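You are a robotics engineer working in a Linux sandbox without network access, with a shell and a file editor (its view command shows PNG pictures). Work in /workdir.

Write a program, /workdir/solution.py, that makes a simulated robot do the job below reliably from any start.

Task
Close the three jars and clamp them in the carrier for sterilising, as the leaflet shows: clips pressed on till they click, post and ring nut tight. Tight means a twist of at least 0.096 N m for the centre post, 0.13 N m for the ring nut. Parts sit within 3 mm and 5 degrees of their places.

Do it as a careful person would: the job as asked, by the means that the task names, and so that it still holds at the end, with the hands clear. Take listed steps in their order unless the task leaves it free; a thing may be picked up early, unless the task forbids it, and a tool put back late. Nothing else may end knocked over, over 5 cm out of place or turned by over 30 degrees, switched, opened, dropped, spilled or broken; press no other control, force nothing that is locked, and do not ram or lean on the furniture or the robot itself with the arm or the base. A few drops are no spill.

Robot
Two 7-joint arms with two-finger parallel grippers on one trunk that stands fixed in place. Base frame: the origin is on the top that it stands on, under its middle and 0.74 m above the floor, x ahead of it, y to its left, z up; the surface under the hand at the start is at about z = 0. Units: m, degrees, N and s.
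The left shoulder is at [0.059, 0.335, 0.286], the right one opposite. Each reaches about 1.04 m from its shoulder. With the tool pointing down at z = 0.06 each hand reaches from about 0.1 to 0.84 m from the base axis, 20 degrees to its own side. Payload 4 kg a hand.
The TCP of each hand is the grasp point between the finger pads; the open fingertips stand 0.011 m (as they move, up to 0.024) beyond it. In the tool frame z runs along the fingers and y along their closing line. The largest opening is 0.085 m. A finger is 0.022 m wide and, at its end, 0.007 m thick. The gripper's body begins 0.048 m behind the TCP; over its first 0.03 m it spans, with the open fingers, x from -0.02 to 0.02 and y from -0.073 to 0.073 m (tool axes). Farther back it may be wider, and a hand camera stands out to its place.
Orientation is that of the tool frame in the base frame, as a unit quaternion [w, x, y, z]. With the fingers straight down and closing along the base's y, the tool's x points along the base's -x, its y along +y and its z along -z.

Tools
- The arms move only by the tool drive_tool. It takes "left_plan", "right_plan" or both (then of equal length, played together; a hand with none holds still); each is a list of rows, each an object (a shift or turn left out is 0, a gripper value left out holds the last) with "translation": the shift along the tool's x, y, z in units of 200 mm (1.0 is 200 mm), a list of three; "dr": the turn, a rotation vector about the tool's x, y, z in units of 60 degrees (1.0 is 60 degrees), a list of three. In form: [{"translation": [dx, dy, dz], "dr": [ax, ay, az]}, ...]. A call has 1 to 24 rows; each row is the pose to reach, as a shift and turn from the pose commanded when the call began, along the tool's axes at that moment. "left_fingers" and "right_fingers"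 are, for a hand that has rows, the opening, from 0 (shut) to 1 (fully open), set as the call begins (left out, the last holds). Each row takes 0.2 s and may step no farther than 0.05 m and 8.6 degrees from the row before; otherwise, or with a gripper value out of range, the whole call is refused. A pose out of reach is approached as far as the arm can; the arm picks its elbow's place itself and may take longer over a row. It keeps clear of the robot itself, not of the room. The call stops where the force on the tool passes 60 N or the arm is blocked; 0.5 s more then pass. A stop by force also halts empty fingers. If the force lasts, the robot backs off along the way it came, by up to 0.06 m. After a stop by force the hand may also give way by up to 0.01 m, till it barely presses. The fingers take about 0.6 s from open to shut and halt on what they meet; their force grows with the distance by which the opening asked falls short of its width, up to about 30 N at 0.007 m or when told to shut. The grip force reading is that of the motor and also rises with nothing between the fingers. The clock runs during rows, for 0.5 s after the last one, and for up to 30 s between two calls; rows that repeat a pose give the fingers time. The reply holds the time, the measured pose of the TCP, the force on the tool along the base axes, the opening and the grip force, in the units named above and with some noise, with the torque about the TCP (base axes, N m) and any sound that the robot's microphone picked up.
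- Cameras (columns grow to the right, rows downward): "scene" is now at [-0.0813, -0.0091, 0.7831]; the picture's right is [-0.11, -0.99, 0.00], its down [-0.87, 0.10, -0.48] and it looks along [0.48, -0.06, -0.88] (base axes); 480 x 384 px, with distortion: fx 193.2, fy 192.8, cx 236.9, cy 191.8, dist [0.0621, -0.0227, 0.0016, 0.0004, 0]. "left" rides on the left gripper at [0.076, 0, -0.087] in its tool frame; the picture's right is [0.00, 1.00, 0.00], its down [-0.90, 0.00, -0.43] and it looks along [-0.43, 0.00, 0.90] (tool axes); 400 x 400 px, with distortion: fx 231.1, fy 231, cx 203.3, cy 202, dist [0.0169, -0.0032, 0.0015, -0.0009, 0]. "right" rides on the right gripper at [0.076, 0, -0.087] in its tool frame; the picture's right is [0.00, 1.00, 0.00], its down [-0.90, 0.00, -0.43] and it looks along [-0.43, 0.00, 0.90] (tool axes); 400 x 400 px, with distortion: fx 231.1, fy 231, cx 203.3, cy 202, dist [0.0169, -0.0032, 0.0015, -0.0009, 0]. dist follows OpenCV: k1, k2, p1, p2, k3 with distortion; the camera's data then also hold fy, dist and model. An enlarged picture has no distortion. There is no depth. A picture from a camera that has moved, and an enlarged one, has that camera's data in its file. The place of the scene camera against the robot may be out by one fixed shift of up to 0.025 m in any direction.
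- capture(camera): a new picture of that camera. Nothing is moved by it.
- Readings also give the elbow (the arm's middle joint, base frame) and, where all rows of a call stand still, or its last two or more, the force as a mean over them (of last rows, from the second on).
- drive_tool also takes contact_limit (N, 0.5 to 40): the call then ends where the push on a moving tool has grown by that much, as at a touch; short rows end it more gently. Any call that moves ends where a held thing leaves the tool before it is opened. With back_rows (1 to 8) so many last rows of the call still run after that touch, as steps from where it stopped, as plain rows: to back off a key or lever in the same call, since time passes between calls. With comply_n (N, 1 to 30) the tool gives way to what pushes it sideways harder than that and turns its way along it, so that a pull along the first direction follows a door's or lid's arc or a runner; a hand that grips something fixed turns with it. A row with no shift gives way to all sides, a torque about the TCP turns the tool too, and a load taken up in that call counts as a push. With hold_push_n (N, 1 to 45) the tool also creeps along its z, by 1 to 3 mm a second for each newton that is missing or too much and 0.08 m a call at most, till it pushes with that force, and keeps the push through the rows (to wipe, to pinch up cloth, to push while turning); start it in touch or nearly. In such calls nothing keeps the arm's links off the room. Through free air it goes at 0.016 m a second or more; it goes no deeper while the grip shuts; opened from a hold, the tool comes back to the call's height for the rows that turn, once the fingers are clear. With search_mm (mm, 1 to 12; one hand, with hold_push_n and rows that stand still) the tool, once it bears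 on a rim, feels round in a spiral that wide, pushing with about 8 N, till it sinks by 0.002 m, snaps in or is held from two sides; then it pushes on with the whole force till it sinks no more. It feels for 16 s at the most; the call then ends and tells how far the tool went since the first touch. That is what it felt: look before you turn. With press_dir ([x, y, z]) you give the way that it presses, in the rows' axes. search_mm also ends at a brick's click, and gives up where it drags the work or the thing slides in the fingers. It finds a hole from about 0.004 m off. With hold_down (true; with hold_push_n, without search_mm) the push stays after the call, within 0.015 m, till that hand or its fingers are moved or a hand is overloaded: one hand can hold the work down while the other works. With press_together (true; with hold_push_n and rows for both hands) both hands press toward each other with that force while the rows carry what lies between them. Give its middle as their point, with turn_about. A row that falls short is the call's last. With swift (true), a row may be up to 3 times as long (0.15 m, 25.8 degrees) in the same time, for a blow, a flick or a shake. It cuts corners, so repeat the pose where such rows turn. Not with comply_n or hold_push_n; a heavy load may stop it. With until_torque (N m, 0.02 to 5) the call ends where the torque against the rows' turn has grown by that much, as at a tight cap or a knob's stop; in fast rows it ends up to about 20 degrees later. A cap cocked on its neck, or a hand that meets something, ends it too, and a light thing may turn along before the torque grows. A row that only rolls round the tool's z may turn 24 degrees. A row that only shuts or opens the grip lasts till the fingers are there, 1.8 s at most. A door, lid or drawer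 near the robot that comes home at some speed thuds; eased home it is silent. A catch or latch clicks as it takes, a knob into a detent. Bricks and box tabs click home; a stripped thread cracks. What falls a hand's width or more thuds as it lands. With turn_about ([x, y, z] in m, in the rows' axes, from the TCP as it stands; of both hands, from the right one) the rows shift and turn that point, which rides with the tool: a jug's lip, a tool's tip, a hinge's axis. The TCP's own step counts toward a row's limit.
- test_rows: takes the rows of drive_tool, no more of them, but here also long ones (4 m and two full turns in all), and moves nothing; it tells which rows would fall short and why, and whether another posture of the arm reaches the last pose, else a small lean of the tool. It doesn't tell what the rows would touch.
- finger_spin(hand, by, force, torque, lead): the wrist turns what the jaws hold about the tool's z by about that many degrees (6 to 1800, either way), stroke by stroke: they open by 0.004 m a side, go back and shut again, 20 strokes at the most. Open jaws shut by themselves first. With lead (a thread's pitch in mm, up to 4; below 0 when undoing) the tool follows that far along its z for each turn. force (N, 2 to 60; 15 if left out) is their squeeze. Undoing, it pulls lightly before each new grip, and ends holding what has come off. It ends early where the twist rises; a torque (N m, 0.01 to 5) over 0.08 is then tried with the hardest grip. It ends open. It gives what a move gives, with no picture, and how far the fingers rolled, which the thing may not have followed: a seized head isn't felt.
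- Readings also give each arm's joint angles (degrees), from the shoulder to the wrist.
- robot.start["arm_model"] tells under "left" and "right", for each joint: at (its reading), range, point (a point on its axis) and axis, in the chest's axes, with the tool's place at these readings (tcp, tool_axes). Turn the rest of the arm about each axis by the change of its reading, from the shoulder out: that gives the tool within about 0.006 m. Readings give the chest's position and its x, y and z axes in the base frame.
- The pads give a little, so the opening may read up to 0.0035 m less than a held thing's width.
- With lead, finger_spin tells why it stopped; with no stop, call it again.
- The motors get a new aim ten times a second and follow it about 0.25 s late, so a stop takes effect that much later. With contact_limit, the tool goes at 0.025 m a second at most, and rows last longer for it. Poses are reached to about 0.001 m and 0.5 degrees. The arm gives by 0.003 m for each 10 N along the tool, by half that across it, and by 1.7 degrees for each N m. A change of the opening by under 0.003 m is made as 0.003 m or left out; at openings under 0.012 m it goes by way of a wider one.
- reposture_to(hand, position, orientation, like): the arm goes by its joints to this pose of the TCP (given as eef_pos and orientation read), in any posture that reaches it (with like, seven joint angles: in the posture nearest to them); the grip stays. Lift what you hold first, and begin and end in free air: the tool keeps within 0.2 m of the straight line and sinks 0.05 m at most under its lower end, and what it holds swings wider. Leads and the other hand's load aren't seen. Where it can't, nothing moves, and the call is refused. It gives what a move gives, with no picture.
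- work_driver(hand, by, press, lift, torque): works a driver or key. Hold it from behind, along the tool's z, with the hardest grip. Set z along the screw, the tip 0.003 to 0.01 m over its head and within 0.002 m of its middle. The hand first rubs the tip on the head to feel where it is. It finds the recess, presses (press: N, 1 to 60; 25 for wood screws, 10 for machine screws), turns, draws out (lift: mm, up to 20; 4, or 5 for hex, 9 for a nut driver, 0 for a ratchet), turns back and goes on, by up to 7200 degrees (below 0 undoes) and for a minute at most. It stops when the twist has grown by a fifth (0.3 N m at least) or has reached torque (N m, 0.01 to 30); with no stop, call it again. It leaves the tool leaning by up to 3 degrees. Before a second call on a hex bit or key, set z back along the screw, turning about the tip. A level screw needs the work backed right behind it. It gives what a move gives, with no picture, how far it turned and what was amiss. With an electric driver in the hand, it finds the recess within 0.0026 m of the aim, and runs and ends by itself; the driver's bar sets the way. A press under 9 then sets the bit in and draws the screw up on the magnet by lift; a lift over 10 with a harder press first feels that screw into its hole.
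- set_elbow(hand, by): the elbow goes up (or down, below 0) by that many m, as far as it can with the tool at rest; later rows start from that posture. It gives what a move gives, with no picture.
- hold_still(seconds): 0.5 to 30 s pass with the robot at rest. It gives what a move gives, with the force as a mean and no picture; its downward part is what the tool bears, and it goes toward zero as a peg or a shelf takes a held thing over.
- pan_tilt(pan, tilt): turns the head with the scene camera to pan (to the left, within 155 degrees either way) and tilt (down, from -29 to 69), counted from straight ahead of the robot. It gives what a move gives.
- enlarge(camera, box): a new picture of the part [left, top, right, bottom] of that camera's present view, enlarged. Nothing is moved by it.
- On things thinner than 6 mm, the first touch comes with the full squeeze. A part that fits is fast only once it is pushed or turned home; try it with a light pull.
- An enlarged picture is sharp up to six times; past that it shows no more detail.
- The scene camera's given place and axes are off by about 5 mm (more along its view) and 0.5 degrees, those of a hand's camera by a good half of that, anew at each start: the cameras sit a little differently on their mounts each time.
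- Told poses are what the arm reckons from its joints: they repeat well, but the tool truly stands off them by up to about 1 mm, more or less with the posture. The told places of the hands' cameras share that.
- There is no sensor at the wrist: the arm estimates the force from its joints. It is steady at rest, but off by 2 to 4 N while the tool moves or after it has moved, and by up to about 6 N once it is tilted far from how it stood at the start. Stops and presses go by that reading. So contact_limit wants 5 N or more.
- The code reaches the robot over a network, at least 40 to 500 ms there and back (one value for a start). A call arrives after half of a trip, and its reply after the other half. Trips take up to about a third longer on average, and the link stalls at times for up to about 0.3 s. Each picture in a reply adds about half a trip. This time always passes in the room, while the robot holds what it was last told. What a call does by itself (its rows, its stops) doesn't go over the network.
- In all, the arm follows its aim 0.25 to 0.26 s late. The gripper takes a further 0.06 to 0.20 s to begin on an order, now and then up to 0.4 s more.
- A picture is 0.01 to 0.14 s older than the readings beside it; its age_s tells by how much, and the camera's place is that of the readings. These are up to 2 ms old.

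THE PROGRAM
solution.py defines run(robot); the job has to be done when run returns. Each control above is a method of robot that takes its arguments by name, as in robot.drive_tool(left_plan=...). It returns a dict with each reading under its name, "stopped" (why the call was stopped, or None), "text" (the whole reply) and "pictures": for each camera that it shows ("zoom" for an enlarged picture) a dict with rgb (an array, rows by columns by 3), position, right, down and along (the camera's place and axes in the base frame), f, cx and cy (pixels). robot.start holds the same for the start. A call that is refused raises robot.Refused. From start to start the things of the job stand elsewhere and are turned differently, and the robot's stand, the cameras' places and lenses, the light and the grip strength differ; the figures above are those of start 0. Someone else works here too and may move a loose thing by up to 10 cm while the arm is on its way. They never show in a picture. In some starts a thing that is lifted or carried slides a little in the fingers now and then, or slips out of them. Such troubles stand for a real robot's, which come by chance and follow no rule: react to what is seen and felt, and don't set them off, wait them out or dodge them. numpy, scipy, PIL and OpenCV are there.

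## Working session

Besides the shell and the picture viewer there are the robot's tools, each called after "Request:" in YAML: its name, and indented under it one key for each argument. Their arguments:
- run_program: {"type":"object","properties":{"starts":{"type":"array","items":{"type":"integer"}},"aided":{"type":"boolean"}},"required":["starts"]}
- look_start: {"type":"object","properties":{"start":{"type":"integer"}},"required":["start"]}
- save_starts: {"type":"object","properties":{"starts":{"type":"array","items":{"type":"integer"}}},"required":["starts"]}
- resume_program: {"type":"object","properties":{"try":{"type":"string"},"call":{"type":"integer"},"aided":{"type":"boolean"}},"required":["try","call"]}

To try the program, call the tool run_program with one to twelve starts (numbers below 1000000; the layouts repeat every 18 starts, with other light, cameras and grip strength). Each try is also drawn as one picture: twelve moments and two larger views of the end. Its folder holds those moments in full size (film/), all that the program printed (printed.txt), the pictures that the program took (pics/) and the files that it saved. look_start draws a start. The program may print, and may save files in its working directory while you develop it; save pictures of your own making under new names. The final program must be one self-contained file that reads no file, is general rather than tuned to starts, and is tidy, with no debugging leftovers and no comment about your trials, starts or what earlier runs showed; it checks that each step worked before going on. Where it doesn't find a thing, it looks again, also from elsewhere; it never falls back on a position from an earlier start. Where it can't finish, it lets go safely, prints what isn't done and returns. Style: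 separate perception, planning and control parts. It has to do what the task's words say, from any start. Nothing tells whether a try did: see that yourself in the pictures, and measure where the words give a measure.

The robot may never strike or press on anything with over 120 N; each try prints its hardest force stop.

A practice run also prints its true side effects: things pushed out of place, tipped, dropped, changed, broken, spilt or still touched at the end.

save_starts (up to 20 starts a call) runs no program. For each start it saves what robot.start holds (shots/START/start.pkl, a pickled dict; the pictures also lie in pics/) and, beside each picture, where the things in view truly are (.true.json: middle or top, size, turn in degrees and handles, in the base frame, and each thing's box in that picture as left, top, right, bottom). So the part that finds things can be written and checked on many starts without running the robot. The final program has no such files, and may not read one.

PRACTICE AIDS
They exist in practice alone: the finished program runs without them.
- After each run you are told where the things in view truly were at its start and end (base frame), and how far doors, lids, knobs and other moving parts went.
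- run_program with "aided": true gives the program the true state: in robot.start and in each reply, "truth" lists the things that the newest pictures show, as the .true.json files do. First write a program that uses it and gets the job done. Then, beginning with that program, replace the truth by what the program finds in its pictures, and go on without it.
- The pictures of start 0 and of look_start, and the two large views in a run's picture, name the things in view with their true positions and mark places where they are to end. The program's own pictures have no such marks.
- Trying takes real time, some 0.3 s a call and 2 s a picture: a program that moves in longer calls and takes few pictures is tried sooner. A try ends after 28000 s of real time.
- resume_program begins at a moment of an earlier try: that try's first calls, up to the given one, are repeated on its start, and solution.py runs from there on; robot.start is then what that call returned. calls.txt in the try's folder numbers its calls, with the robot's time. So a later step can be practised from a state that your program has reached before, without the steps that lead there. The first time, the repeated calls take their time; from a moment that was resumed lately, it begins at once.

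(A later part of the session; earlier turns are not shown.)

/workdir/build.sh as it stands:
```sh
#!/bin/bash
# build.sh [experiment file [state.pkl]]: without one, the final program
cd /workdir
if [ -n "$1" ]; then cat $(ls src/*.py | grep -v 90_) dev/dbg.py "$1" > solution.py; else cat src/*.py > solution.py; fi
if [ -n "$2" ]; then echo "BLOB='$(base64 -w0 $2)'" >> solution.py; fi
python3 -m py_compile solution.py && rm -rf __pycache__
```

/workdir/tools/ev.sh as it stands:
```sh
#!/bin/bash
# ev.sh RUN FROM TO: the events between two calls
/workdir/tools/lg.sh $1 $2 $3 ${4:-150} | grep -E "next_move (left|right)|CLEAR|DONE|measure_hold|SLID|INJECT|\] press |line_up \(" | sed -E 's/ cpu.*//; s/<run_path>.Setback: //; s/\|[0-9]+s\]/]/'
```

```bash
cd /workdir && cat src/10_geometry.py src/40_kin.py; tools/ev.sh 034_start138 490 640 150; tools/ev.sh 034_start129 640 720 150
```

```text
# ======================================================================================
# Geometry
# ======================================================================================

def norm(v):
    v = np.asarray(v)
    return np.sqrt(np.einsum("...i,...i", v, v))


def unit(v):
    v = np.asarray(v, float)
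    return v / np.maximum(norm(v), 1e-12)[..., None]


def wrap(angle, period=360.0):
    return (angle + period / 2) % period - period / 2


def heading(angle):
    return np.array([np.cos(np.radians(angle)), np.sin(np.radians(angle)), 0.0])


def bearing(v):
    return np.degrees(np.arctan2(v[1], v[0]))


def angle_between(a, b):
    return np.degrees(np.arccos(np.clip(np.sum(unit(a) * unit(b), axis=-1), -1, 1)))


def shift(x, y=None, z=None):
    pose = np.eye(4)
    pose[:3, 3] = x if y is None else (x, y, z)
    return pose


def turn(axis, angle):
    pose = np.eye(4)
    pose[:3, :3] = Rotation.from_rotvec(unit(axis) * np.radians(angle)).as_matrix()
    return pose


def frame(origin, y_axis, z_axis):
    """The pose with this z axis and a y axis as near to the given one as can be."""
    z_axis = unit(z_axis)
    x_axis = unit(np.cross(y_axis, z_axis))
    pose = shift(origin)
    pose[:3, :3] = np.c_[x_axis, np.cross(z_axis, x_axis), z_axis]
    return pose


def inverse(pose):
    return np.linalg.inv(pose)


def carry(pose, points):
    """Points (n, 3) moved by a pose, or by each of a stack of poses."""
    points = np.asarray(points, float)
    moved = points @ np.swapaxes(pose[..., :3, :3], -1, -2)
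    return moved + (pose[..., None, :3, 3] if points.ndim > 1 else pose[..., :3, 3])


def twist(vector):
    """The small move given by a shift and a rotation vector (radians)."""
    pose = shift(vector[:3])
    pose[:3, :3] = Rotation.from_rotvec(vector[3:]).as_matrix()
    return pose


def turn_vector(a, b):
    """The rotation vector, in the axes of a, that turns pose a into pose b."""
    return Rotation.from_matrix(a[:3, :3].T @ b[:3, :3]).as_rotvec(degrees=True)


def turns_between(a, b):
    """The angles by which poses are turned against each other."""
    return np.degrees(np.arccos(np.clip(((a[..., :3, :3] * b[..., :3, :3]).sum((-1, -2)) - 1) / 2, -1, 1)))


def gap(a, b):
    """The distance and the angle between two poses."""
    return norm(a[:3, 3] - b[:3, 3]), norm(turn_vector(a, b))


def turned_about(pose, point, axis, angle):
    return shift(point) @ turn(axis, angle) @ shift(-np.asarray(point)) @ pose


def line(a, b, step=0.04, angle=7.5, extra_turns=0, rows=1):
    """At least so many rows of evenly spaced poses from just after a to b; turns about the vertical may be added."""
    swing = Rotation.from_matrix(b[:3, :3] @ a[:3, :3].T)
    spin = 2 * np.degrees(np.arctan2(*swing.as_quat(canonical=True)[2:]))
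    lean = (Rotation.from_euler("z", -spin, degrees=True) * swing).as_rotvec(degrees=True)
    spin += 360 * extra_turns
    count = max(norm(b[:3, 3] - a[:3, 3]) / step, np.hypot(spin, norm(lean)) / angle, rows, 1)
    share = np.linspace(0, 1, int(np.ceil(count - 1e-6)) + 1)[1:, None]
    turns = (Rotation.from_rotvec(share * spin * Z, degrees=True)
             * Rotation.from_rotvec(share * lean, degrees=True))
    poses = np.tile(np.eye(4), (len(share), 1, 1))
    poses[:, :3, :3] = turns.as_matrix() @ a[:3, :3]
    poses[:, :3, 3] = a[:3, 3] + share * (b[:3, 3] - a[:3, 3])
    return poses


def polyline(poses, **spacing):
    return np.concatenate([line(a, b, **spacing) for a, b in zip(poses, poses[1:])])


def ticks(low, high, spacing):
    """The middles of equal stretches, none longer than spacing."""
    count = max(1, int(np.ceil((high - low) / spacing - 1e-6)))
    return low + (np.arange(count) + 0.5) * (high - low) / count


def grid(*axes):
    return np.stack(np.meshgrid(*axes, indexing="ij"), -1).reshape(-1, len(axes))


def spokes(radius, spacing):
    angles = ticks(0, 2 * np.pi, min(spacing / radius, 0.5))
    return np.c_[np.cos(angles), np.sin(angles), 0 * angles]


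def edge_rows(pose, points, tangents, bulge=0.0):
    """Rows of point, tangent and bulge; the outline of a round body lies a bulge beside its centre line."""
    tangents = np.broadcast_to(tangents, points.shape) @ pose[:3, :3].T
    return np.c_[carry(pose, points), tangents, np.full(len(points), bulge)]


class Box:
    """A box given by its extents along the axes of a pose."""

    def __init__(self, xs, ys, zs, pose=np.eye(4), scale=1.0):
        low, high = np.sort(np.array([xs, ys, zs], float) * scale).T
        self.half = (high - low) / 2
        self.pose = pose @ shift((high + low) / 2)

    def distance(self, points):
        beyond = np.abs((points - self.pose[:3, 3]) @ self.pose[:3, :3]) - self.half
        deepest = np.maximum(np.maximum(beyond[..., 0], beyond[..., 1]), beyond[..., 2])
        return norm(np.maximum(beyond, 0)) + np.minimum(deepest, 0)

    def corners(self):
        return carry(self.pose, np.array(list(itertools.product((-1, 1), repeat=3))) * self.half)

    def surface(self, spacing):
        steps = [np.linspace(-h, h, int(np.ceil(2 * h / spacing)) + 1) for h in self.half]
        points = grid(*steps)
        return carry(self.pose, points[(np.abs(points) > self.half - 1e-9).any(1)])

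    def edges(self, spacing):
        rows = []
        for axis, signs in itertools.product(range(3), itertools.product((-1, 1), repeat=2)):
            if self.half[axis] > 1.5 * MM:
                along = ticks(-self.half[axis], self.half[axis], spacing)[:, None] * np.eye(3)[axis]
                rows.append(edge_rows(self.pose, along + np.insert(signs, axis, 0) * self.half, np.eye(3)[axis]))
        return np.concatenate(rows)


class Cylinder:
    """A cylinder or tube round the z axis of a pose; its sizes are given in millimetres."""

    def __init__(self, radius, heights, bore=0.0, pose=np.eye(4)):
        self.radius, self.bore, self.pose = radius * MM, bore * MM, pose
        self.low, self.high = np.array(heights) * MM
        self.walls = [self.radius, self.bore] if bore else [self.radius]

    def distance(self, points):
        local = (points - self.pose[:3, 3]) @ self.pose[:3, :3]
        r, z = norm(local[..., :2]), local[..., 2]
        across = np.maximum(r - self.radius, self.bore - r) if self.bore else r - self.radius
        along = np.maximum(z - self.high, self.low - z)
        return np.hypot(np.maximum(across, 0), np.maximum(along, 0)) + np.minimum(np.maximum(across, along), 0)

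    def surface(self, spacing):
        heights = np.linspace(self.low, self.high, int(np.ceil((self.high - self.low) / spacing)) + 1)
        circles = [(self.radius, z) for z in heights]
        circles += itertools.product(np.arange(self.bore or spacing / 2, self.radius, spacing), (self.low, self.high))
        return carry(self.pose, np.concatenate([r * spokes(r, spacing) + z * Z for r, z in circles]))

    def edges(self, spacing):
        rows = [edge_rows(self.pose, r * spokes(r, spacing) + z * Z, np.cross(Z, spokes(r, spacing)))
                for r, z in itertools.product(self.walls, (self.low, self.high))]
        axis = ticks(self.low, self.high, spacing)[:, None] * Z
        return np.concatenate(rows + [edge_rows(self.pose, axis, Z, side * self.radius) for side in (1, -1)])


class Circle:
    """An edge alone, round the z axis of a pose; its sizes are given in millimetres."""

    def __init__(self, radius, height, pose=np.eye(4)):
        self.radius, self.height, self.pose = radius * MM, height * MM, pose

    def edges(self, spacing):
        out = spokes(self.radius, spacing)
        return edge_rows(self.pose, self.radius * out + self.height * Z, np.cross(Z, out))


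class Torus:
    """A ring of round section about the z axis of a pose; its sizes are given in millimetres."""

    def __init__(self, radius, thickness, pose):
        self.radius, self.tube, self.pose = radius * MM, thickness / 2 * MM, pose

    def distance(self, points):
        local = (points - self.pose[:3, 3]) @ self.pose[:3, :3]
        return np.hypot(norm(local[..., :2]) - self.radius, local[..., 2]) - self.tube

    def surface(self, spacing):
        out = spokes(self.radius, spacing)
        return carry(self.pose, np.concatenate([self.radius * out + self.tube * n for n in (out, -out, Z, -Z)]))

    def edges(self, spacing):
        out = spokes(self.radius, spacing)
        return np.concatenate([edge_rows(self.pose, self.radius * out, np.cross(Z, out), side * self.tube)
                               for side in (1, -1)])


def moved(solid, pose):
    twin = copy.copy(solid)
    twin.pose = pose @ solid.pose
    return twin


def nearest(solids, points):
    """The signed distance from each point to the nearest of some solids."""
    return np.min([solid.distance(points) for solid in solids], axis=0)


# ======================================================================================
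# Planning: the arm
# ======================================================================================

def skew(v):
    return np.cross(np.eye(3), v)


def about(axis, angles):
    """Rotation matrices about one axis, for an array of angles in radians."""
    k = skew(axis)
    return np.eye(3) + np.sin(angles)[..., None, None] * k + (1 - np.cos(angles))[..., None, None] * (k @ k)


class Kinematics:
    """One seven-joint arm. Postures are arrays (n, 7) of joint angles."""

    def __init__(self, model, chest):
        self.rest = np.array(model["at"])
        self.low, self.high = np.array(model["range"]).T
        self.points = carry(chest, model["point"])
        self.axes = unit(np.array(model["axis"]) @ chest[:3, :3].T)
        self.tool = chest @ frame(model["tcp"], *model["tool_axes"][1:])
        upright, points, axes = (part[0] for part in self.forward(np.zeros((1, 7))))
        self.upright = upright[:3, :3]
        self.signs = np.sign(axes.sum(1))
        self.shoulder = points[1]
        self.lengths = norm(np.diff([points[1], points[3], points[5], upright[:3, 3]], axis=0))

    def forward(self, postures):
        """The tool's poses, and a point on each joint's axis with that axis."""
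        angles = np.radians(postures - self.rest)
        rot, origin = np.tile(np.eye(3), (len(angles), 1, 1)), np.zeros((len(angles), 3))
        points, axes = [], []
        for joint, (point, axis) in enumerate(zip(self.points, self.axes)):
            points.append(rot @ point + origin)
            axes.append(rot @ axis)
            rot = rot @ about(axis, angles[:, joint])
            origin = points[-1] - rot @ point
        poses = np.tile(np.eye(4), (len(angles), 1, 1))
        poses[:, :3, :3], poses[:, :3, 3] = rot, origin
        return poses @ self.tool, np.stack(points, 1), np.stack(axes, 1)

    def nudge(self, postures, target):
        """The least joint motion towards a pose, and how far off the tool was before it."""
        tool, points, axes = self.forward(postures)
        spin = np.cross(tool[:, :3, :3], target[..., :3, :3], axis=-2).sum(-1) / 2
        error = np.c_[target[..., :3, 3] - tool[:, :3, 3], spin]
        levers = np.concatenate([np.cross(axes, tool[:, None, :3, 3] - points), axes], -1)
        weights = np.linalg.solve(np.swapaxes(levers, 1, 2) @ levers + 2e-5 * np.eye(6), error[..., None])
        return postures + np.degrees(levers @ weights)[..., 0], norm(error)

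    def follow(self, postures, path):
        """How the arm, from each posture, takes a path of poses: (n, rows, 7), and whether it can."""
        trace, able = [], np.ones(len(postures), bool)
        for target in path:
            before = postures
            for _ in range(3):
                postures, error = self.nudge(postures, target)
            able &= (error < 0.003) & (np.abs(postures - before).max(1) < 35)
            trace.append(postures)
        return np.stack(trace, 1), able

    def slack(self, postures):
        """The distance to the nearest joint stop."""
        return np.minimum(postures - self.low, self.high - postures).min(-1)

    def roll_room(self, posture, way):
        """How far the last joint can still turn the tool about its z, one way (1) or the other (-1)."""
        return self.high[6] - posture[6] if way * self.axes[6] @ self.tool[:3, 2] > 0 else posture[6] - self.low[6]

    def within_reach(self, poses):
        """Whether the elbow can bend and stretch far enough for each of a stack of poses."""
        upper, fore, hand = self.lengths
        span = norm(poses[:, :3, 3] - hand * poses[:, :3, 2] - self.shoulder)
        bend = np.degrees(np.arccos(np.clip((span ** 2 - upper ** 2 - fore ** 2) / (2 * upper * fore), -1, 1)))
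        return (bend > self.low[3] + 15) & (bend < self.high[3] - 7)

    def postures(self, target, swivel_step=12):
        """A spread of postures that reach a pose."""
        upper, fore, hand = self.lengths
        reach = target[:3, 3] - hand * target[:3, 2] - self.shoulder
        span = norm(reach)
        if not abs(upper - fore) < span < upper + fore:
            return np.zeros((0, 7))
        along = (span ** 2 + upper ** 2 - fore ** 2) / (2 * span)
        across = frame(self.shoulder, Z, reach)[:3, :2]
        swivel = np.radians(np.arange(-90, 91, swivel_step))
        outward = np.c_[np.sin(swivel), np.cos(swivel)] @ across.T
        elbow = along * unit(reach) + np.sqrt(upper ** 2 - along ** 2) * outward
        found = []
        for shoulder_side, wrist_side in itertools.product((1, -1), repeat=2):
            rot, angles = np.tile(np.eye(3), (len(elbow), 1, 1)), []
            for link, side in ((elbow, shoulder_side), (reach - elbow, 1), (target[:3, 2], wrist_side)):
                x, y, z = np.einsum("nji,nj->in", rot, np.broadcast_to(unit(link), elbow.shape))
                angles += [np.arctan2(side * y, side * x), side * np.arccos(np.clip(z, -1, 1))]
                rot = rot @ about(Z, angles[-2]) @ about(Y, angles[-1])
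            rest = np.swapaxes(rot, 1, 2) @ target[:3, :3] @ self.upright.T
            angles.append(np.arctan2(rest[:, 1, 0], rest[:, 0, 0]))
            found.append(np.degrees(angles).T * self.signs)
        found = np.concatenate(found)
        found = found[self.slack(found) > -3]
        for _ in range(4):
            found, error = self.nudge(found, target)
        return found[(error < 0.001) & (self.slack(found) > 0)]



[496] DONE seal (432.8,-6.4,89.2|y60.0 t0.0) TRUE(436,-2,91|y151 t0 z90-93)
[496] next_move left seal (369.0,235.3,18.0|y179.8 t0.0) w10/0 pitch 25->25 SEAT (348.5,-54.4,89.2|y-180.0 t0.0) cost 214
[505] measure_hold hold (41.7,0.7,6.5|y179.9 t155.0) seen (41.2,0.7,5.4|y179.9 t155.0)
[508] SLID seal [3. -0.4 8. ] [0.1 -8.9 0.3]
[516] line_up (350.3,-55.4,89.2|y-180.0 t0.0)
[527] press -0.2 mm above
[535] press -0.2 mm above
[547] CLEAR HAND the seal does not lie as it should
[561] next_move left seal (348.0,-56.0,91.7|y-176.9 t0.0) w10/0 pitch 0->0 SEAT (350.3,-55.4,89.2|y-180.0 t0.0) cost 183
[565] CLEAR HAND the seal is not where it was
[576] next_move left seal (347.8,-56.4,91.3|y-177.1 t0.0) w10/0 pitch 25->25 SEAT (350.3,-55.4,89.2|y-180.0 t0.0) cost 212
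[586] measure_hold hold (-41.5,0.4,6.1|y0.4 t154.9) seen (-42.9,0.4,6.5|y-0.1 t146.7)
[604] line_up (349.1,-56.1,89.2|y-180.0 t0.0)
[614] press -0.0 mm above
[620] press -0.1 mm above
[623] DONE seal (349.1,-56.1,89.2|y-180.0 t0.0) TRUE(346,-56,91|y-88 t0 z90-93)
[623] next_move left seal (272.9,235.5,18.0|y180.0 t0.0) w10/0 pitch 25->25 SEAT (433.9,-104.9,89.2|y-60.0 t0.0) cost 355
[633] measure_hold hold (42.3,-0.1,5.9|y-179.9 t154.9) seen (41.5,-0.1,4.1|y-179.7 t154.9)
[643] measure_hold hold (2.9,-26.0,22.6|y128.9 t168.6) seen (3.3,-26.0,22.2|y127.3 t161.9)
[646] SLID seal [0.7 -0.1 -5.6] [-4.8 -2.4 -0.2]
[670] next_move left seal (420.5,127.3,10.0|y-150.0 t0.0) w10/0 pitch 0->0 SEAT (433.4,-55.7,89.2|y59.5 t0.0) cost 739
[681] measure_hold hold (-43.5,-0.8,24.4|y0.3 t179.8) seen (-44.8,-0.8,22.9|y0.4 t178.8)
[693] line_up (433.8,-55.3,89.2|y59.5 t0.0)
[703] press -0.1 mm above
[709] press -0.0 mm above
```

```bash
cd /workdir && ./build.sh && python3 tools/lint.py; grep -nE "pickle|open\(|truth|log\(|BLOB|start [0-9]|trial" solution.py | head; wc -l solution.py; rm -rf /tmp/src_035; cp -r src /tmp/src_035; cp solution.py /tmp/solution_035.py
```

```text
unused ['slanted']
unknown attributes ['Refused', 'start', 'vertices']
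unread attributes []
lines 2754 longest 120 over 120: 0
407:        return np.log(self.rgb + 12) @ np.float32([[1 / 3, 1, 0.5], [1 / 3, -1, 0.5], [1 / 3, 0, -1]])
710:        return np.exp(np.log(np.maximum(shares, 0) + 0.03).mean(1)) - 0.03
2754 solution.py
```

Request:
run_program:
  starts: [200,201,202,203,204,205,206,207,208,209,210,211]

```text
start 200: the program ran to its end; ended at 2364 s after 1324 calls; force stops 0; side effects: none; picture: runs/035_start200/film.png
truly, at the start (base frame, m): little coulis jar middle [0.223, 0.147, 0.05], turned -143.0 degrees; rubber seal middle [0.269, 0.235, 0.019], turned -90.0 degrees; glass lid middle [0.358, -0.412, 0.017], turned -132.0 degrees; little coulis jar middle [0.368, 0.11, 0.05], turned 151.0 degrees; rubber seal middle [0.365, 0.235, 0.019], turned -90.0 degrees; glass lid middle [0.365, -0.24, 0.018], turned -90.0 degrees; little coulis jar middle [0.495, 0.134, 0.05], turned 134.0 degrees; rubber seal middle [0.461, 0.235, 0.019], turned -90.0 degrees; glass lid middle [0.482, -0.207, 0.018], turned -77.0 degrees; three-armed holder middle [0.215, -0.111, 0.018], turned -155.0 degrees; spring clip middle [0.214, -0.398, 0.017], turned -108.0 degrees; spring clip middle [0.308, -0.296, 0.017], turned -171.0 degrees; spring clip middle [0.482, -0.406, 0.017], turned 84.0 degrees; centre post middle [0.255, 0.015, 0.072], turned -90.0 degrees; ring nut middle [0.257, 0.055, 0.02], turned 38.0 degrees; jar carrier leaflet middle [0.632, -0.228, 0.133], turned -89.0 degrees
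truly, at the end (base frame, m): little coulis jar middle [0.433, -0.104, 0.059], turned 139.0 degrees; rubber seal middle [0.346, -0.054, 0.091], turned -89.0 degrees; glass lid middle [0.432, -0.104, 0.1], turned 81.0 degrees; little coulis jar middle [0.349, -0.054, 0.059], turned 141.0 degrees; rubber seal middle [0.435, -0.003, 0.091], turned 150.0 degrees; glass lid middle [0.349, -0.054, 0.1], turned -87.0 degrees; little coulis jar middle [0.433, -0.007, 0.059], turned 99.0 degrees; rubber seal middle [0.435, -0.107, 0.091], turned 30.0 degrees; glass lid middle [0.433, -0.007, 0.1], turned -31.0 degrees; three-armed holder middle [0.41, -0.044, 0.131], turned 150.0 degrees; spring clip middle [0.433, -0.104, 0.102], turned 91.0 degrees; spring clip middle [0.433, -0.007, 0.102], turned 91.0 degrees; spring clip middle [0.349, -0.054, 0.102], turned 90.0 degrees; centre post middle [0.405, -0.055, 0.087], turned -133.0 degrees; ring nut middle [0.405, -0.055, 0.166], turned 114.0 degrees; little blue t-shirt middle [0.486, 0.433, 0.035], its own corners (two of the hem, then the upper outer ends) [[0.411, 0.435, 0.002], [0.477, 0.44, 0.001], [0.539, 0.342, 0.001], [0.428, 0.515, 0.001]], the middle of its top edge [0.575, 0.41, 0.002], 21% lying open
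Setback: the left arm was stopped: stopped in row 6 (left hand): the held thing left the tool; the commanded pose is now the measured one.
Setback: the fingers did not close on the seal.
Setback: the lid is not where it was.
The jars are closed and clamped.

start 201: the program ran to its end; ended at 2380 s after 1156 calls; force stops 0; side effects: none; picture: runs/035_start201/film.png
truly, at the start (base frame, m): little coulis jar middle [0.233, 0.059, 0.05], turned -121.0 degrees; rubber seal middle [0.269, 0.185, 0.019], turned -90.0 degrees; glass lid middle [0.281, -0.289, 0.018], turned -176.0 degrees; little coulis jar middle [0.389, 0.046, 0.05], turned 85.0 degrees; rubber seal middle [0.365, 0.185, 0.019], turned -90.0 degrees; glass lid middle [0.365, -0.29, 0.018], turned -90.0 degrees; little coulis jar middle [0.507, 0.057, 0.05], turned 84.0 degrees; rubber seal middle [0.461, 0.185, 0.019], turned -90.0 degrees; glass lid middle [0.467, -0.274, 0.018], turned -131.0 degrees; three-armed holder middle [0.278, -0.18, 0.018], turned 90.0 degrees; spring clip middle [0.3, -0.459, 0.018], turned -37.0 degrees; spring clip middle [0.255, -0.384, 0.017], turned -87.0 degrees; spring clip middle [0.422, -0.423, 0.017], turned -36.0 degrees; centre post middle [0.255, -0.035, 0.072], turned -90.0 degrees; ring nut middle [0.201, -0.071, 0.015], turned -90.0 degrees; jar carrier leaflet middle [0.638, -0.266, 0.133], turned -89.0 degrees
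truly, at the end (base frame, m): little coulis jar middle [0.434, -0.154, 0.059], turned -15.0 degrees; rubber seal middle [0.436, -0.157, 0.091], turned 28.0 degrees; glass lid middle [0.434, -0.154, 0.1], turned 156.0 degrees; little coulis jar middle [0.351, -0.105, 0.059], turned 69.0 degrees; rubber seal middle [0.347, -0.105, 0.091], turned -90.0 degrees; glass lid middle [0.351, -0.105, 0.1], turned -82.0 degrees; little coulis jar middle [0.435, -0.056, 0.059], turned 81.0 degrees; rubber seal middle [0.437, -0.053, 0.091], turned 149.0 degrees; glass lid middle [0.435, -0.057, 0.1], turned -103.0 degrees; three-armed holder middle [0.413, -0.092, 0.131], turned 150.0 degrees; spring clip middle [0.434, -0.154, 0.102], turned -92.0 degrees; spring clip middle [0.351, -0.105, 0.102], turned -91.0 degrees; spring clip middle [0.435, -0.056, 0.102], turned 90.0 degrees; centre post middle [0.406, -0.104, 0.087], turned -145.0 degrees; ring nut middle [0.406, -0.104, 0.166], turned 24.0 degrees; little blue t-shirt middle [0.486, 0.383, 0.035], its own corners (two of the hem, then the upper outer ends) [[0.411, 0.385, 0.002], [0.477, 0.39, 0.001], [0.539, 0.292, 0.001], [0.428, 0.465, 0.001]], the middle of its top edge [0.575, 0.36, 0.002], 21% lying open
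Setback: the fingers did not close on the clip.
The jars are closed and clamped.

start 202: the program ran to its end; ended at 2108 s after 1091 calls; force stops 0; side effects: none; picture: runs/035_start202/film.png
truly, at the start (base frame, m): little coulis jar middle [0.169, 0.14, 0.05], turned 122.0 degrees; rubber seal middle [0.219, 0.235, 0.019], turned -90.0 degrees; glass lid middle [0.23, -0.262, 0.018], turned 78.0 degrees; little coulis jar middle [0.343, 0.112, 0.05], turned 148.0 degrees; rubber seal middle [0.315, 0.235, 0.019], turned -90.0 degrees; glass lid middle [0.315, -0.24, 0.018], turned -90.0 degrees; little coulis jar middle [0.445, 0.116, 0.05], turned -44.0 degrees; rubber seal middle [0.411, 0.235, 0.019], turned -90.0 degrees; glass lid middle [0.411, -0.24, 0.018], turned -90.0 degrees; three-armed holder middle [0.228, -0.13, 0.018], turned 90.0 degrees; spring clip middle [0.244, -0.412, 0.016], turned 31.0 degrees; spring clip middle [0.315, -0.345, 0.03], turned -90.0 degrees; spring clip middle [0.449, -0.358, 0.017], turned -88.0 degrees; centre post middle [0.205, 0.015, 0.072], turned -90.0 degrees; ring nut middle [0.155, -0.036, 0.015], turned -90.0 degrees; jar carrier leaflet middle [0.591, -0.214, 0.133], turned -90.0 degrees
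truly, at the end (base frame, m): little coulis jar middle [0.384, -0.104, 0.059], turned 59.0 degrees; rubber seal middle [0.386, -0.108, 0.091], turned 30.0 degrees; glass lid middle [0.384, -0.104, 0.1], turned 25.0 degrees; little coulis jar middle [0.299, -0.055, 0.059], turned 67.0 degrees; rubber seal middle [0.295, -0.055, 0.091], turned -91.0 degrees; glass lid middle [0.298, -0.055, 0.1], turned -112.0 degrees; little coulis jar middle [0.383, -0.007, 0.059], turned -71.0 degrees; rubber seal middle [0.385, -0.004, 0.091], turned 150.0 degrees; glass lid middle [0.383, -0.007, 0.1], turned -53.0 degrees; three-armed holder middle [0.361, -0.044, 0.131], turned 150.0 degrees; spring clip middle [0.384, -0.104, 0.102], turned -90.0 degrees; spring clip middle [0.299, -0.055, 0.102], turned -91.0 degrees; spring clip middle [0.383, -0.007, 0.102], turned -90.0 degrees; centre post middle [0.355, -0.055, 0.087], turned -103.0 degrees; ring nut middle [0.355, -0.055, 0.166], turned -18.0 degrees; little blue t-shirt middle [0.436, 0.433, 0.035], its own corners (two of the hem, then the upper outer ends) [[0.361, 0.435, 0.002], [0.427, 0.44, 0.001], [0.489, 0.342, 0.001], [0.378, 0.515, 0.001]], the middle of its top edge [0.525, 0.41, 0.002], 21% lying open
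The jars are closed and clamped.

start 203: the program ran to its end; ended at 2178 s after 1074 calls; force stops 0; side effects: none; picture: runs/035_start203/film.png
truly, at the start (base frame, m): little coulis jar middle [0.222, 0.093, 0.05], turned -90.0 degrees; rubber seal middle [0.219, 0.235, 0.019], turned -90.0 degrees; glass lid middle [0.219, -0.24, 0.018], turned -90.0 degrees; little coulis jar middle [0.315, 0.13, 0.05], turned -90.0 degrees; rubber seal middle [0.315, 0.235, 0.019], turned -90.0 degrees; glass lid middle [0.315, -0.24, 0.018], turned -90.0 degrees; little coulis jar middle [0.419, 0.111, 0.05], turned 75.0 degrees; rubber seal middle [0.411, 0.235, 0.019], turned -90.0 degrees; glass lid middle [0.411, -0.24, 0.018], turned -90.0 degrees; three-armed holder middle [0.228, -0.13, 0.018], turned 90.0 degrees; spring clip middle [0.24, -0.415, 0.014], turned -15.0 degrees; spring clip middle [0.274, -0.314, 0.017], turned 126.0 degrees; spring clip middle [0.348, -0.377, 0.017], turned -39.0 degrees; centre post middle [0.205, 0.015, 0.072], turned -90.0 degrees; ring nut middle [0.2, -0.045, 0.037], turned -90.0 degrees; jar carrier leaflet middle [0.587, -0.215, 0.133], turned -91.0 degrees
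truly, at the end (base frame, m): little coulis jar middle [0.382, -0.104, 0.059], turned -30.0 degrees; rubber seal middle [0.384, -0.107, 0.091], turned 32.0 degrees; glass lid middle [0.382, -0.104, 0.1], turned -148.0 degrees; little coulis jar middle [0.299, -0.055, 0.059], turned -101.0 degrees; rubber seal middle [0.295, -0.055, 0.091], turned -92.0 degrees; glass lid middle [0.299, -0.055, 0.1], turned -119.0 degrees; little coulis jar middle [0.383, -0.006, 0.059], turned 49.0 degrees; rubber seal middle [0.385, -0.002, 0.091], turned 148.0 degrees; glass lid middle [0.383, -0.005, 0.1], turned -53.0 degrees; three-armed holder middle [0.361, -0.043, 0.131], turned 147.0 degrees; spring clip middle [0.382, -0.104, 0.102], turned -91.0 degrees; spring clip middle [0.383, -0.006, 0.102], turned -92.0 degrees; spring clip middle [0.299, -0.055, 0.102], turned 90.0 degrees; centre post middle [0.354, -0.054, 0.087], turned -95.0 degrees; ring nut middle [0.354, -0.054, 0.166], turned -91.0 degrees; little blue t-shirt middle [0.436, 0.433, 0.035], its own corners (two of the hem, then the upper outer ends) [[0.361, 0.435, 0.002], [0.427, 0.44, 0.001], [0.489, 0.342, 0.001], [0.378, 0.515, 0.001]], the middle of its top edge [0.525, 0.41, 0.002], 21% lying open
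The jars are closed and clamped.

start 204: the program ran to its end; ended at 1902 s after 1113 calls; force stops 0; side effects: none; picture: runs/035_start204/film.png
truly, at the start (base frame, m): little coulis jar middle [0.143, 0.091, 0.029], turned -97.0 degrees; rubber seal middle [0.269, 0.235, 0.019], turned -90.0 degrees; glass lid middle [0.257, -0.253, 0.018], turned -68.0 degrees; little coulis jar middle [0.365, 0.13, 0.05], turned -90.0 degrees; rubber seal middle [0.365, 0.235, 0.019], turned -90.0 degrees; glass lid middle [0.372, -0.258, 0.018], turned -79.0 degrees; little coulis jar middle [0.586, 0.12, 0.029], turned -94.0 degrees; rubber seal middle [0.461, 0.235, 0.019], turned -90.0 degrees; glass lid middle [0.466, -0.265, 0.018], turned -4.0 degrees; three-armed holder middle [0.278, -0.13, 0.018], turned 90.0 degrees; spring clip middle [0.221, -0.363, 0.017], turned -126.0 degrees; spring clip middle [0.338, -0.348, 0.017], turned 93.0 degrees; spring clip middle [0.382, -0.408, 0.017], turned -90.0 degrees; centre post middle [0.255, 0.015, 0.072], turned -90.0 degrees; ring nut middle [0.25, -0.045, 0.037], turned -90.0 degrees; jar carrier leaflet middle [0.632, -0.215, 0.133], turned -89.0 degrees
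truly, at the end (base frame, m): little coulis jar middle [0.434, -0.104, 0.059], turned -127.0 degrees; rubber seal middle [0.436, -0.107, 0.091], turned 31.0 degrees; glass lid middle [0.434, -0.103, 0.1], turned -103.0 degrees; little coulis jar middle [0.434, -0.006, 0.059], turned -110.0 degrees; rubber seal middle [0.346, -0.054, 0.091], turned -89.0 degrees; glass lid middle [0.349, -0.053, 0.1], turned -43.0 degrees; little coulis jar middle [0.349, -0.054, 0.059], turned 150.0 degrees; rubber seal middle [0.436, -0.002, 0.091], turned 151.0 degrees; glass lid middle [0.434, -0.006, 0.1], turned 51.0 degrees; three-armed holder middle [0.412, -0.044, 0.131], turned 150.0 degrees; spring clip middle [0.434, -0.104, 0.102], turned -90.0 degrees; spring clip middle [0.434, -0.006, 0.102], turned -91.0 degrees; spring clip middle [0.349, -0.054, 0.102], turned 90.0 degrees; centre post middle [0.405, -0.055, 0.087], turned -110.0 degrees; ring nut middle [0.405, -0.055, 0.166], turned -109.0 degrees; little blue t-shirt middle [0.486, 0.433, 0.035], its own corners (two of the hem, then the upper outer ends) [[0.411, 0.435, 0.002], [0.477, 0.44, 0.001], [0.539, 0.342, 0.001], [0.428, 0.515, 0.001]], the middle of its top edge [0.575, 0.41, 0.002], 21% lying open
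The jars are closed and clamped.

start 205: the program ran to its end; ended at 2003 s after 1208 calls; force stops 0; side effects: none; picture: runs/035_start205/film.png
truly, at the start (base frame, m): little coulis jar middle [0.221, 0.144, 0.05], turned 83.0 degrees; rubber seal middle [0.219, 0.235, 0.019], turned -90.0 degrees; glass lid middle [0.163, -0.253, 0.017], turned 122.0 degrees; little coulis jar middle [0.315, 0.13, 0.05], turned -90.0 degrees; rubber seal middle [0.315, 0.235, 0.019], turned -90.0 degrees; glass lid middle [0.315, -0.24, 0.018], turned -90.0 degrees; little coulis jar middle [0.449, 0.111, 0.05], turned -157.0 degrees; rubber seal middle [0.411, 0.235, 0.019], turned -90.0 degrees; glass lid middle [0.411, -0.24, 0.018], turned -90.0 degrees; three-armed holder middle [0.228, -0.13, 0.018], turned 90.0 degrees; spring clip middle [0.254, -0.41, 0.017], turned -32.0 degrees; spring clip middle [0.315, -0.345, 0.03], turned -90.0 degrees; spring clip middle [0.378, -0.341, 0.017], turned -169.0 degrees; centre post middle [0.205, 0.015, 0.072], turned -90.0 degrees; ring nut middle [0.167, 0.057, 0.014], turned 69.0 degrees; jar carrier leaflet middle [0.58, -0.22, 0.133], turned -90.0 degrees
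truly, at the end (base frame, m): little coulis jar middle [0.385, -0.103, 0.059], turned 114.0 degrees; rubber seal middle [0.387, -0.107, 0.091], turned 30.0 degrees; glass lid middle [0.384, -0.103, 0.1], turned 48.0 degrees; little coulis jar middle [0.301, -0.055, 0.059], turned -117.0 degrees; rubber seal middle [0.297, -0.055, 0.091], turned -89.0 degrees; glass lid middle [0.301, -0.055, 0.1], turned -80.0 degrees; little coulis jar middle [0.385, -0.007, 0.059], turned -175.0 degrees; rubber seal middle [0.387, -0.003, 0.091], turned 150.0 degrees; glass lid middle [0.384, -0.006, 0.1], turned 6.0 degrees; three-armed holder middle [0.363, -0.043, 0.131], turned 150.0 degrees; spring clip middle [0.385, -0.103, 0.102], turned -91.0 degrees; spring clip middle [0.385, -0.007, 0.102], turned -90.0 degrees; spring clip middle [0.301, -0.055, 0.102], turned 90.0 degrees; centre post middle [0.356, -0.055, 0.087], turned -136.0 degrees; ring nut middle [0.356, -0.055, 0.166], turned 11.0 degrees; little blue t-shirt middle [0.436, 0.433, 0.035], its own corners (two of the hem, then the upper outer ends) [[0.361, 0.435, 0.002], [0.427, 0.44, 0.001], [0.489, 0.342, 0.001], [0.378, 0.515, 0.001]], the middle of its top edge [0.525, 0.41, 0.002], 21% lying open
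Setback: the left arm was stopped: stopped in row 4 (left hand): the held thing left the tool; the commanded pose is now the measured one.
Setback: the left arm was stopped: stopped in row 4 (left hand): the held thing left the tool; the commanded pose is now the measured one.
The jars are closed and clamped.

start 206: the program ran to its end; ended at 2092 s after 1036 calls; force stops 0; side effects: none; picture: runs/035_start206/film.png
truly, at the start (base frame, m): little coulis jar middle [0.247, 0.101, 0.05], turned -137.0 degrees; rubber seal middle [0.269, 0.235, 0.019], turned -90.0 degrees; glass lid middle [0.258, -0.31, 0.018], turned 102.0 degrees; little coulis jar middle [0.374, 0.112, 0.05], turned -137.0 degrees; rubber seal middle [0.365, 0.235, 0.019], turned -90.0 degrees; glass lid middle [0.365, -0.24, 0.018], turned -90.0 degrees; little coulis jar middle [0.58, 0.104, 0.03], turned 94.0 degrees; rubber seal middle [0.461, 0.235, 0.019], turned -90.0 degrees; glass lid middle [0.461, -0.24, 0.018], turned -90.0 degrees; three-armed holder middle [0.202, -0.137, 0.016], turned -49.0 degrees; spring clip middle [0.301, -0.408, 0.017], turned -176.0 degrees; spring clip middle [0.346, -0.372, 0.017], turned 19.0 degrees; spring clip middle [0.47, -0.391, 0.017], turned 165.0 degrees; centre post middle [0.255, 0.015, 0.072], turned -90.0 degrees; ring nut middle [0.208, 0.019, 0.014], turned 152.0 degrees; jar carrier leaflet middle [0.63, -0.22, 0.133], turned -90.0 degrees
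truly, at the end (base frame, m): little coulis jar middle [0.35, -0.055, 0.059], turned 172.0 degrees; rubber seal middle [0.437, -0.106, 0.091], turned 32.0 degrees; glass lid middle [0.434, -0.102, 0.1], turned 45.0 degrees; little coulis jar middle [0.435, -0.006, 0.059], turned -161.0 degrees; rubber seal middle [0.346, -0.055, 0.091], turned -87.0 degrees; glass lid middle [0.35, -0.055, 0.1], turned -69.0 degrees; little coulis jar middle [0.435, -0.102, 0.059], turned -22.0 degrees; rubber seal middle [0.437, -0.003, 0.091], turned 152.0 degrees; glass lid middle [0.435, -0.006, 0.1], turned -50.0 degrees; three-armed holder middle [0.393, -0.055, 0.131], turned -88.0 degrees; spring clip middle [0.35, -0.055, 0.102], turned 91.0 degrees; spring clip middle [0.435, -0.102, 0.102], turned 92.0 degrees; spring clip middle [0.435, -0.006, 0.102], turned -89.0 degrees; centre post middle [0.406, -0.055, 0.087], turned -146.0 degrees; ring nut middle [0.406, -0.055, 0.166], turned 57.0 degrees; little blue t-shirt middle [0.486, 0.433, 0.035], its own corners (two of the hem, then the upper outer ends) [[0.411, 0.435, 0.002], [0.477, 0.44, 0.001], [0.539, 0.342, 0.001], [0.428, 0.515, 0.001]], the middle of its top edge [0.575, 0.41, 0.002], 21% lying open
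The jars are closed and clamped.

start 207: the program ran to its end; ended at 2310 s after 1337 calls; force stops 0; side effects: none; picture: runs/035_start207/film.png
truly, at the start (base frame, m): little coulis jar middle [0.221, 0.101, 0.05], turned -81.0 degrees; rubber seal middle [0.269, 0.235, 0.019], turned -90.0 degrees; glass lid middle [0.253, -0.253, 0.018], turned -124.0 degrees; little coulis jar middle [0.361, 0.15, 0.05], turned 84.0 degrees; rubber seal middle [0.365, 0.235, 0.019], turned -90.0 degrees; glass lid middle [0.365, -0.24, 0.018], turned -90.0 degrees; little coulis jar middle [0.495, 0.093, 0.05], turned -5.0 degrees; rubber seal middle [0.461, 0.235, 0.019], turned -90.0 degrees; glass lid middle [0.452, -0.212, 0.018], turned 6.0 degrees; three-armed holder middle [0.278, -0.13, 0.018], turned 90.0 degrees; spring clip middle [0.3, -0.397, 0.017], turned -34.0 degrees; spring clip middle [0.225, -0.386, 0.017], turned 147.0 degrees; spring clip middle [0.383, -0.33, 0.017], turned 171.0 degrees; centre post middle [0.255, 0.015, 0.072], turned -90.0 degrees; ring nut middle [0.223, -0.031, 0.014], turned 102.0 degrees; carrier base middle [0.405, -0.055, 0.025], turned -90.0 degrees
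truly, at the end (base frame, m): little coulis jar middle [0.35, -0.054, 0.059], turned -94.0 degrees; rubber seal middle [0.437, -0.108, 0.091], turned 31.0 degrees; glass lid middle [0.434, -0.104, 0.1], turned -166.0 degrees; little coulis jar middle [0.435, -0.104, 0.059], turned 123.0 degrees; rubber seal middle [0.346, -0.054, 0.091], turned -87.0 degrees; glass lid middle [0.35, -0.054, 0.1], turned -87.0 degrees; little coulis jar middle [0.436, -0.007, 0.059], turned -22.0 degrees; rubber seal middle [0.437, -0.003, 0.091], turned 150.0 degrees; glass lid middle [0.436, -0.007, 0.1], turned 47.0 degrees; three-armed holder middle [0.413, -0.044, 0.131], turned 151.0 degrees; spring clip middle [0.435, -0.104, 0.102], turned 90.0 degrees; spring clip middle [0.35, -0.054, 0.102], turned 94.0 degrees; spring clip middle [0.436, -0.007, 0.102], turned 91.0 degrees; centre post middle [0.406, -0.055, 0.087], turned -98.0 degrees; ring nut middle [0.406, -0.055, 0.166], turned 10.0 degrees; little blue t-shirt middle [0.486, 0.433, 0.035], its own corners (two of the hem, then the upper outer ends) [[0.411, 0.434, 0.002], [0.477, 0.44, 0.001], [0.539, 0.341, 0.001], [0.428, 0.515, 0.001]], the middle of its top edge [0.576, 0.41, 0.002], 21% lying open
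Setback: the left arm was stopped: stopped in row 7 (left hand): the held thing left the tool; the commanded pose is now the measured one.
Setback: the jar finds nothing to rest on.
Setback: the right arm was stopped: stopped in row 5 (right hand): the held thing left the tool; the commanded pose is now the measured one.
Setback: the right arm was stopped: stopped in row 11 (right hand): the held thing left the tool; the commanded pose is now the measured one.
Setback: the post does not show where it should be.
Setback: the fingers did not close on the holder.
The jars are closed and clamped.

start 208: the program ran to its end; ended at 1978 s after 977 calls; force stops 0; side effects: none; picture: runs/035_start208/film.png
truly, at the start (base frame, m): little coulis jar middle [0.238, 0.113, 0.05], turned -149.0 degrees; rubber seal middle [0.269, 0.235, 0.019], turned -90.0 degrees; glass lid middle [0.314, -0.393, 0.018], turned -179.0 degrees; little coulis jar middle [0.375, 0.11, 0.05], turned 121.0 degrees; rubber seal middle [0.365, 0.235, 0.019], turned -90.0 degrees; glass lid middle [0.365, -0.24, 0.018], turned -90.0 degrees; little coulis jar middle [0.477, 0.098, 0.05], turned 119.0 degrees; rubber seal middle [0.461, 0.235, 0.019], turned -90.0 degrees; glass lid middle [0.451, -0.209, 0.018], turned 12.0 degrees; three-armed holder middle [0.278, -0.13, 0.018], turned 90.0 degrees; spring clip middle [0.21, -0.347, 0.016], turned 148.0 degrees; spring clip middle [0.307, -0.302, 0.017], turned -166.0 degrees; spring clip middle [0.421, -0.309, 0.017], turned 159.0 degrees; centre post middle [0.255, 0.015, 0.072], turned -90.0 degrees; ring nut middle [0.269, -0.03, 0.02], turned -81.0 degrees; jar carrier leaflet middle [0.63, -0.22, 0.133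], turned -90.0 degrees
truly, at the end (base frame, m): little coulis jar middle [0.434, -0.104, 0.059], turned -166.0 degrees; rubber seal middle [0.436, -0.107, 0.091], turned 30.0 degrees; glass lid middle [0.434, -0.104, 0.1], turned 30.0 degrees; little coulis jar middle [0.35, -0.055, 0.059], turned 88.0 degrees; rubber seal middle [0.346, -0.055, 0.091], turned -90.0 degrees; glass lid middle [0.35, -0.055, 0.1], turned -92.0 degrees; little coulis jar middle [0.434, -0.006, 0.059], turned 113.0 degrees; rubber seal middle [0.436, -0.003, 0.091], turned 151.0 degrees; glass lid middle [0.434, -0.006, 0.1], turned 62.0 degrees; three-armed holder middle [0.411, -0.065, 0.131], turned 32.0 degrees; spring clip middle [0.434, -0.104, 0.102], turned 91.0 degrees; spring clip middle [0.434, -0.006, 0.102], turned -90.0 degrees; spring clip middle [0.35, -0.055, 0.102], turned 91.0 degrees; centre post middle [0.405, -0.055, 0.087], turned -125.0 degrees; ring nut middle [0.405, -0.055, 0.166], turned 106.0 degrees; little blue t-shirt middle [0.486, 0.433, 0.035], its own corners (two of the hem, then the upper outer ends) [[0.411, 0.434, 0.002], [0.477, 0.44, 0.001], [0.539, 0.341, 0.001], [0.428, 0.515, 0.001]], the middle of its top edge [0.576, 0.41, 0.002], 21% lying open
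Setback: the jar is not where it was.
The jars are closed and clamped.

start 209: the program ran to its end; ended at 1910 s after 1038 calls; force stops 0; side effects: none; picture: runs/035_start209/film.png
truly, at the start (base frame, m): little coulis jar middle [0.269, 0.1, 0.05], turned 22.0 degrees; rubber seal middle [0.269, 0.235, 0.019], turned -90.0 degrees; glass lid middle [0.269, -0.24, 0.018], turned -90.0 degrees; little coulis jar middle [0.365, 0.13, 0.05], turned -90.0 degrees; rubber seal middle [0.365, 0.235, 0.019], turned -90.0 degrees; glass lid middle [0.365, -0.24, 0.018], turned -90.0 degrees; little coulis jar middle [0.58, 0.099, 0.03], turned 83.0 degrees; rubber seal middle [0.461, 0.235, 0.019], turned -90.0 degrees; glass lid middle [0.449, -0.214, 0.018], turned 87.0 degrees; three-armed holder middle [0.278, -0.13, 0.018], turned 90.0 degrees; spring clip middle [0.23, -0.323, 0.017], turned -58.0 degrees; spring clip middle [0.335, -0.363, 0.017], turned -25.0 degrees; spring clip middle [0.46, -0.391, 0.017], turned -143.0 degrees; centre post middle [0.255, 0.015, 0.072], turned -90.0 degrees; ring nut middle [0.25, -0.045, 0.037], turned -90.0 degrees; jar carrier leaflet middle [0.63, -0.22, 0.133], turned -90.0 degrees
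truly, at the end (base frame, m): little coulis jar middle [0.348, -0.053, 0.059], turned 53.0 degrees; rubber seal middle [0.434, -0.107, 0.091], turned 29.0 degrees; glass lid middle [0.432, -0.103, 0.1], turned -41.0 degrees; little coulis jar middle [0.433, -0.006, 0.059], turned -73.0 degrees; rubber seal middle [0.344, -0.053, 0.091], turned -90.0 degrees; glass lid middle [0.348, -0.053, 0.1], turned -47.0 degrees; little coulis jar middle [0.432, -0.104, 0.059], turned -4.0 degrees; rubber seal middle [0.435, -0.003, 0.091], turned 149.0 degrees; glass lid middle [0.433, -0.006, 0.1], turned 111.0 degrees; three-armed holder middle [0.41, -0.066, 0.131], turned 30.0 degrees; spring clip middle [0.432, -0.104, 0.102], turned 89.0 degrees; spring clip middle [0.348, -0.053, 0.102], turned 91.0 degrees; spring clip middle [0.433, -0.006, 0.102], turned -90.0 degrees; centre post middle [0.404, -0.055, 0.087], turned -92.0 degrees; ring nut middle [0.404, -0.055, 0.166], turned -169.0 degrees; little blue t-shirt middle [0.486, 0.433, 0.035], its own corners (two of the hem, then the upper outer ends) [[0.411, 0.434, 0.002], [0.477, 0.44, 0.001], [0.539, 0.341, 0.001], [0.428, 0.515, 0.001]], the middle of its top edge [0.576, 0.41, 0.002], 21% lying open
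Setback: the lid is not where it was.
The jars are closed and clamped.

start 210: the program ran to its end; ended at 2304 s after 1063 calls; force stops 0; side effects: none; picture: runs/035_start210/film.png
truly, at the start (base frame, m): little coulis jar middle [0.268, 0.109, 0.05], turned -52.0 degrees; rubber seal middle [0.269, 0.235, 0.019], turned -90.0 degrees; glass lid middle [0.208, -0.278, 0.016], turned -13.0 degrees; little coulis jar middle [0.365, 0.13, 0.05], turned -90.0 degrees; rubber seal middle [0.365, 0.235, 0.019], turned -90.0 degrees; glass lid middle [0.365, -0.24, 0.018], turned -90.0 degrees; little coulis jar middle [0.499, 0.119, 0.05], turned -74.0 degrees; rubber seal middle [0.461, 0.235, 0.019], turned -90.0 degrees; glass lid middle [0.461, -0.24, 0.018], turned -90.0 degrees; three-armed holder middle [0.223, -0.158, 0.02], turned 97.0 degrees; spring clip middle [0.244, -0.407, 0.017], turned 163.0 degrees; spring clip middle [0.331, -0.367, 0.017], turned 28.0 degrees; spring clip middle [0.481, -0.298, 0.017], turned 171.0 degrees; centre post middle [0.255, 0.015, 0.072], turned -90.0 degrees; ring nut middle [0.25, -0.045, 0.037], turned -90.0 degrees; jar carrier leaflet middle [0.634, -0.224, 0.133], turned -90.0 degrees
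truly, at the end (base frame, m): little coulis jar middle [0.433, -0.103, 0.059], turned 26.0 degrees; rubber seal middle [0.435, -0.106, 0.091], turned 29.0 degrees; glass lid middle [0.433, -0.102, 0.1], turned -88.0 degrees; little coulis jar middle [0.35, -0.054, 0.059], turned -149.0 degrees; rubber seal middle [0.346, -0.054, 0.091], turned -91.0 degrees; glass lid middle [0.35, -0.054, 0.1], turned -74.0 degrees; little coulis jar middle [0.435, -0.006, 0.059], turned -87.0 degrees; rubber seal middle [0.437, -0.003, 0.091], turned 149.0 degrees; glass lid middle [0.434, -0.007, 0.1], turned -27.0 degrees; three-armed holder middle [0.412, -0.067, 0.131], turned 30.0 degrees; spring clip middle [0.435, -0.006, 0.102], turned -91.0 degrees; spring clip middle [0.433, -0.103, 0.102], turned 90.0 degrees; spring clip middle [0.35, -0.054, 0.102], turned 90.0 degrees; centre post middle [0.405, -0.055, 0.087], turned -100.0 degrees; ring nut middle [0.405, -0.055, 0.166], turned -127.0 degrees; little blue t-shirt middle [0.486, 0.433, 0.035], its own corners (two of the hem, then the upper outer ends) [[0.411, 0.435, 0.002], [0.477, 0.44, 0.001], [0.539, 0.342, 0.001], [0.428, 0.515, 0.001]], the middle of its top edge [0.575, 0.41, 0.002], 21% lying open
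The jars are closed and clamped.

start 211: the program ran to its end; ended at 1554 s after 915 calls; force stops 0; side effects: none; picture: runs/035_start211/film.png
truly, at the start (base frame, m): little coulis jar middle [0.226, 0.087, 0.05], turned -144.0 degrees; rubber seal middle [0.269, 0.235, 0.019], turned -90.0 degrees; glass lid middle [0.269, -0.24, 0.018], turned -90.0 degrees; little coulis jar middle [0.336, 0.126, 0.05], turned -114.0 degrees; rubber seal middle [0.365, 0.235, 0.019], turned -90.0 degrees; glass lid middle [0.365, -0.24, 0.018], turned -90.0 degrees; little coulis jar middle [0.428, 0.116, 0.05], turned -13.0 degrees; rubber seal middle [0.461, 0.235, 0.019], turned -90.0 degrees; glass lid middle [0.461, -0.24, 0.018], turned -90.0 degrees; three-armed holder middle [0.278, -0.13, 0.018], turned 90.0 degrees; spring clip middle [0.285, -0.398, 0.017], turned 82.0 degrees; spring clip middle [0.33, -0.301, 0.017], turned -5.0 degrees; spring clip middle [0.425, -0.391, 0.017], turned 157.0 degrees; centre post middle [0.255, 0.015, 0.072], turned -90.0 degrees; ring nut middle [0.25, -0.045, 0.037], turned -90.0 degrees; jar carrier leaflet middle [0.63, -0.22, 0.133], turned -90.0 degrees
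truly, at the end (base frame, m): little coulis jar middle [0.434, -0.105, 0.059], turned -101.0 degrees; rubber seal middle [0.436, -0.109, 0.091], turned 29.0 degrees; glass lid middle [0.435, -0.105, 0.1], turned -114.0 degrees; little coulis jar middle [0.35, -0.056, 0.059], turned -147.0 degrees; rubber seal middle [0.347, -0.056, 0.091], turned -91.0 degrees; glass lid middle [0.351, -0.056, 0.1], turned -54.0 degrees; little coulis jar middle [0.435, -0.008, 0.059], turned -24.0 degrees; rubber seal middle [0.437, -0.004, 0.091], turned 150.0 degrees; glass lid middle [0.434, -0.008, 0.1], turned -23.0 degrees; three-armed holder middle [0.412, -0.045, 0.131], turned 151.0 degrees; spring clip middle [0.434, -0.105, 0.102], turned -90.0 degrees; spring clip middle [0.35, -0.056, 0.102], turned 90.0 degrees; spring clip middle [0.435, -0.008, 0.102], turned 90.0 degrees; centre post middle [0.405, -0.056, 0.087], turned -123.0 degrees; ring nut middle [0.405, -0.056, 0.166], turned -147.0 degrees; little blue t-shirt middle [0.486, 0.433, 0.035], its own corners (two of the hem, then the upper outer ends) [[0.411, 0.434, 0.002], [0.477, 0.44, 0.001], [0.539, 0.341, 0.001], [0.428, 0.515, 0.001]], the middle of its top edge [0.576, 0.41, 0.002], 21% lying open
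The jars are closed and clamped.
```

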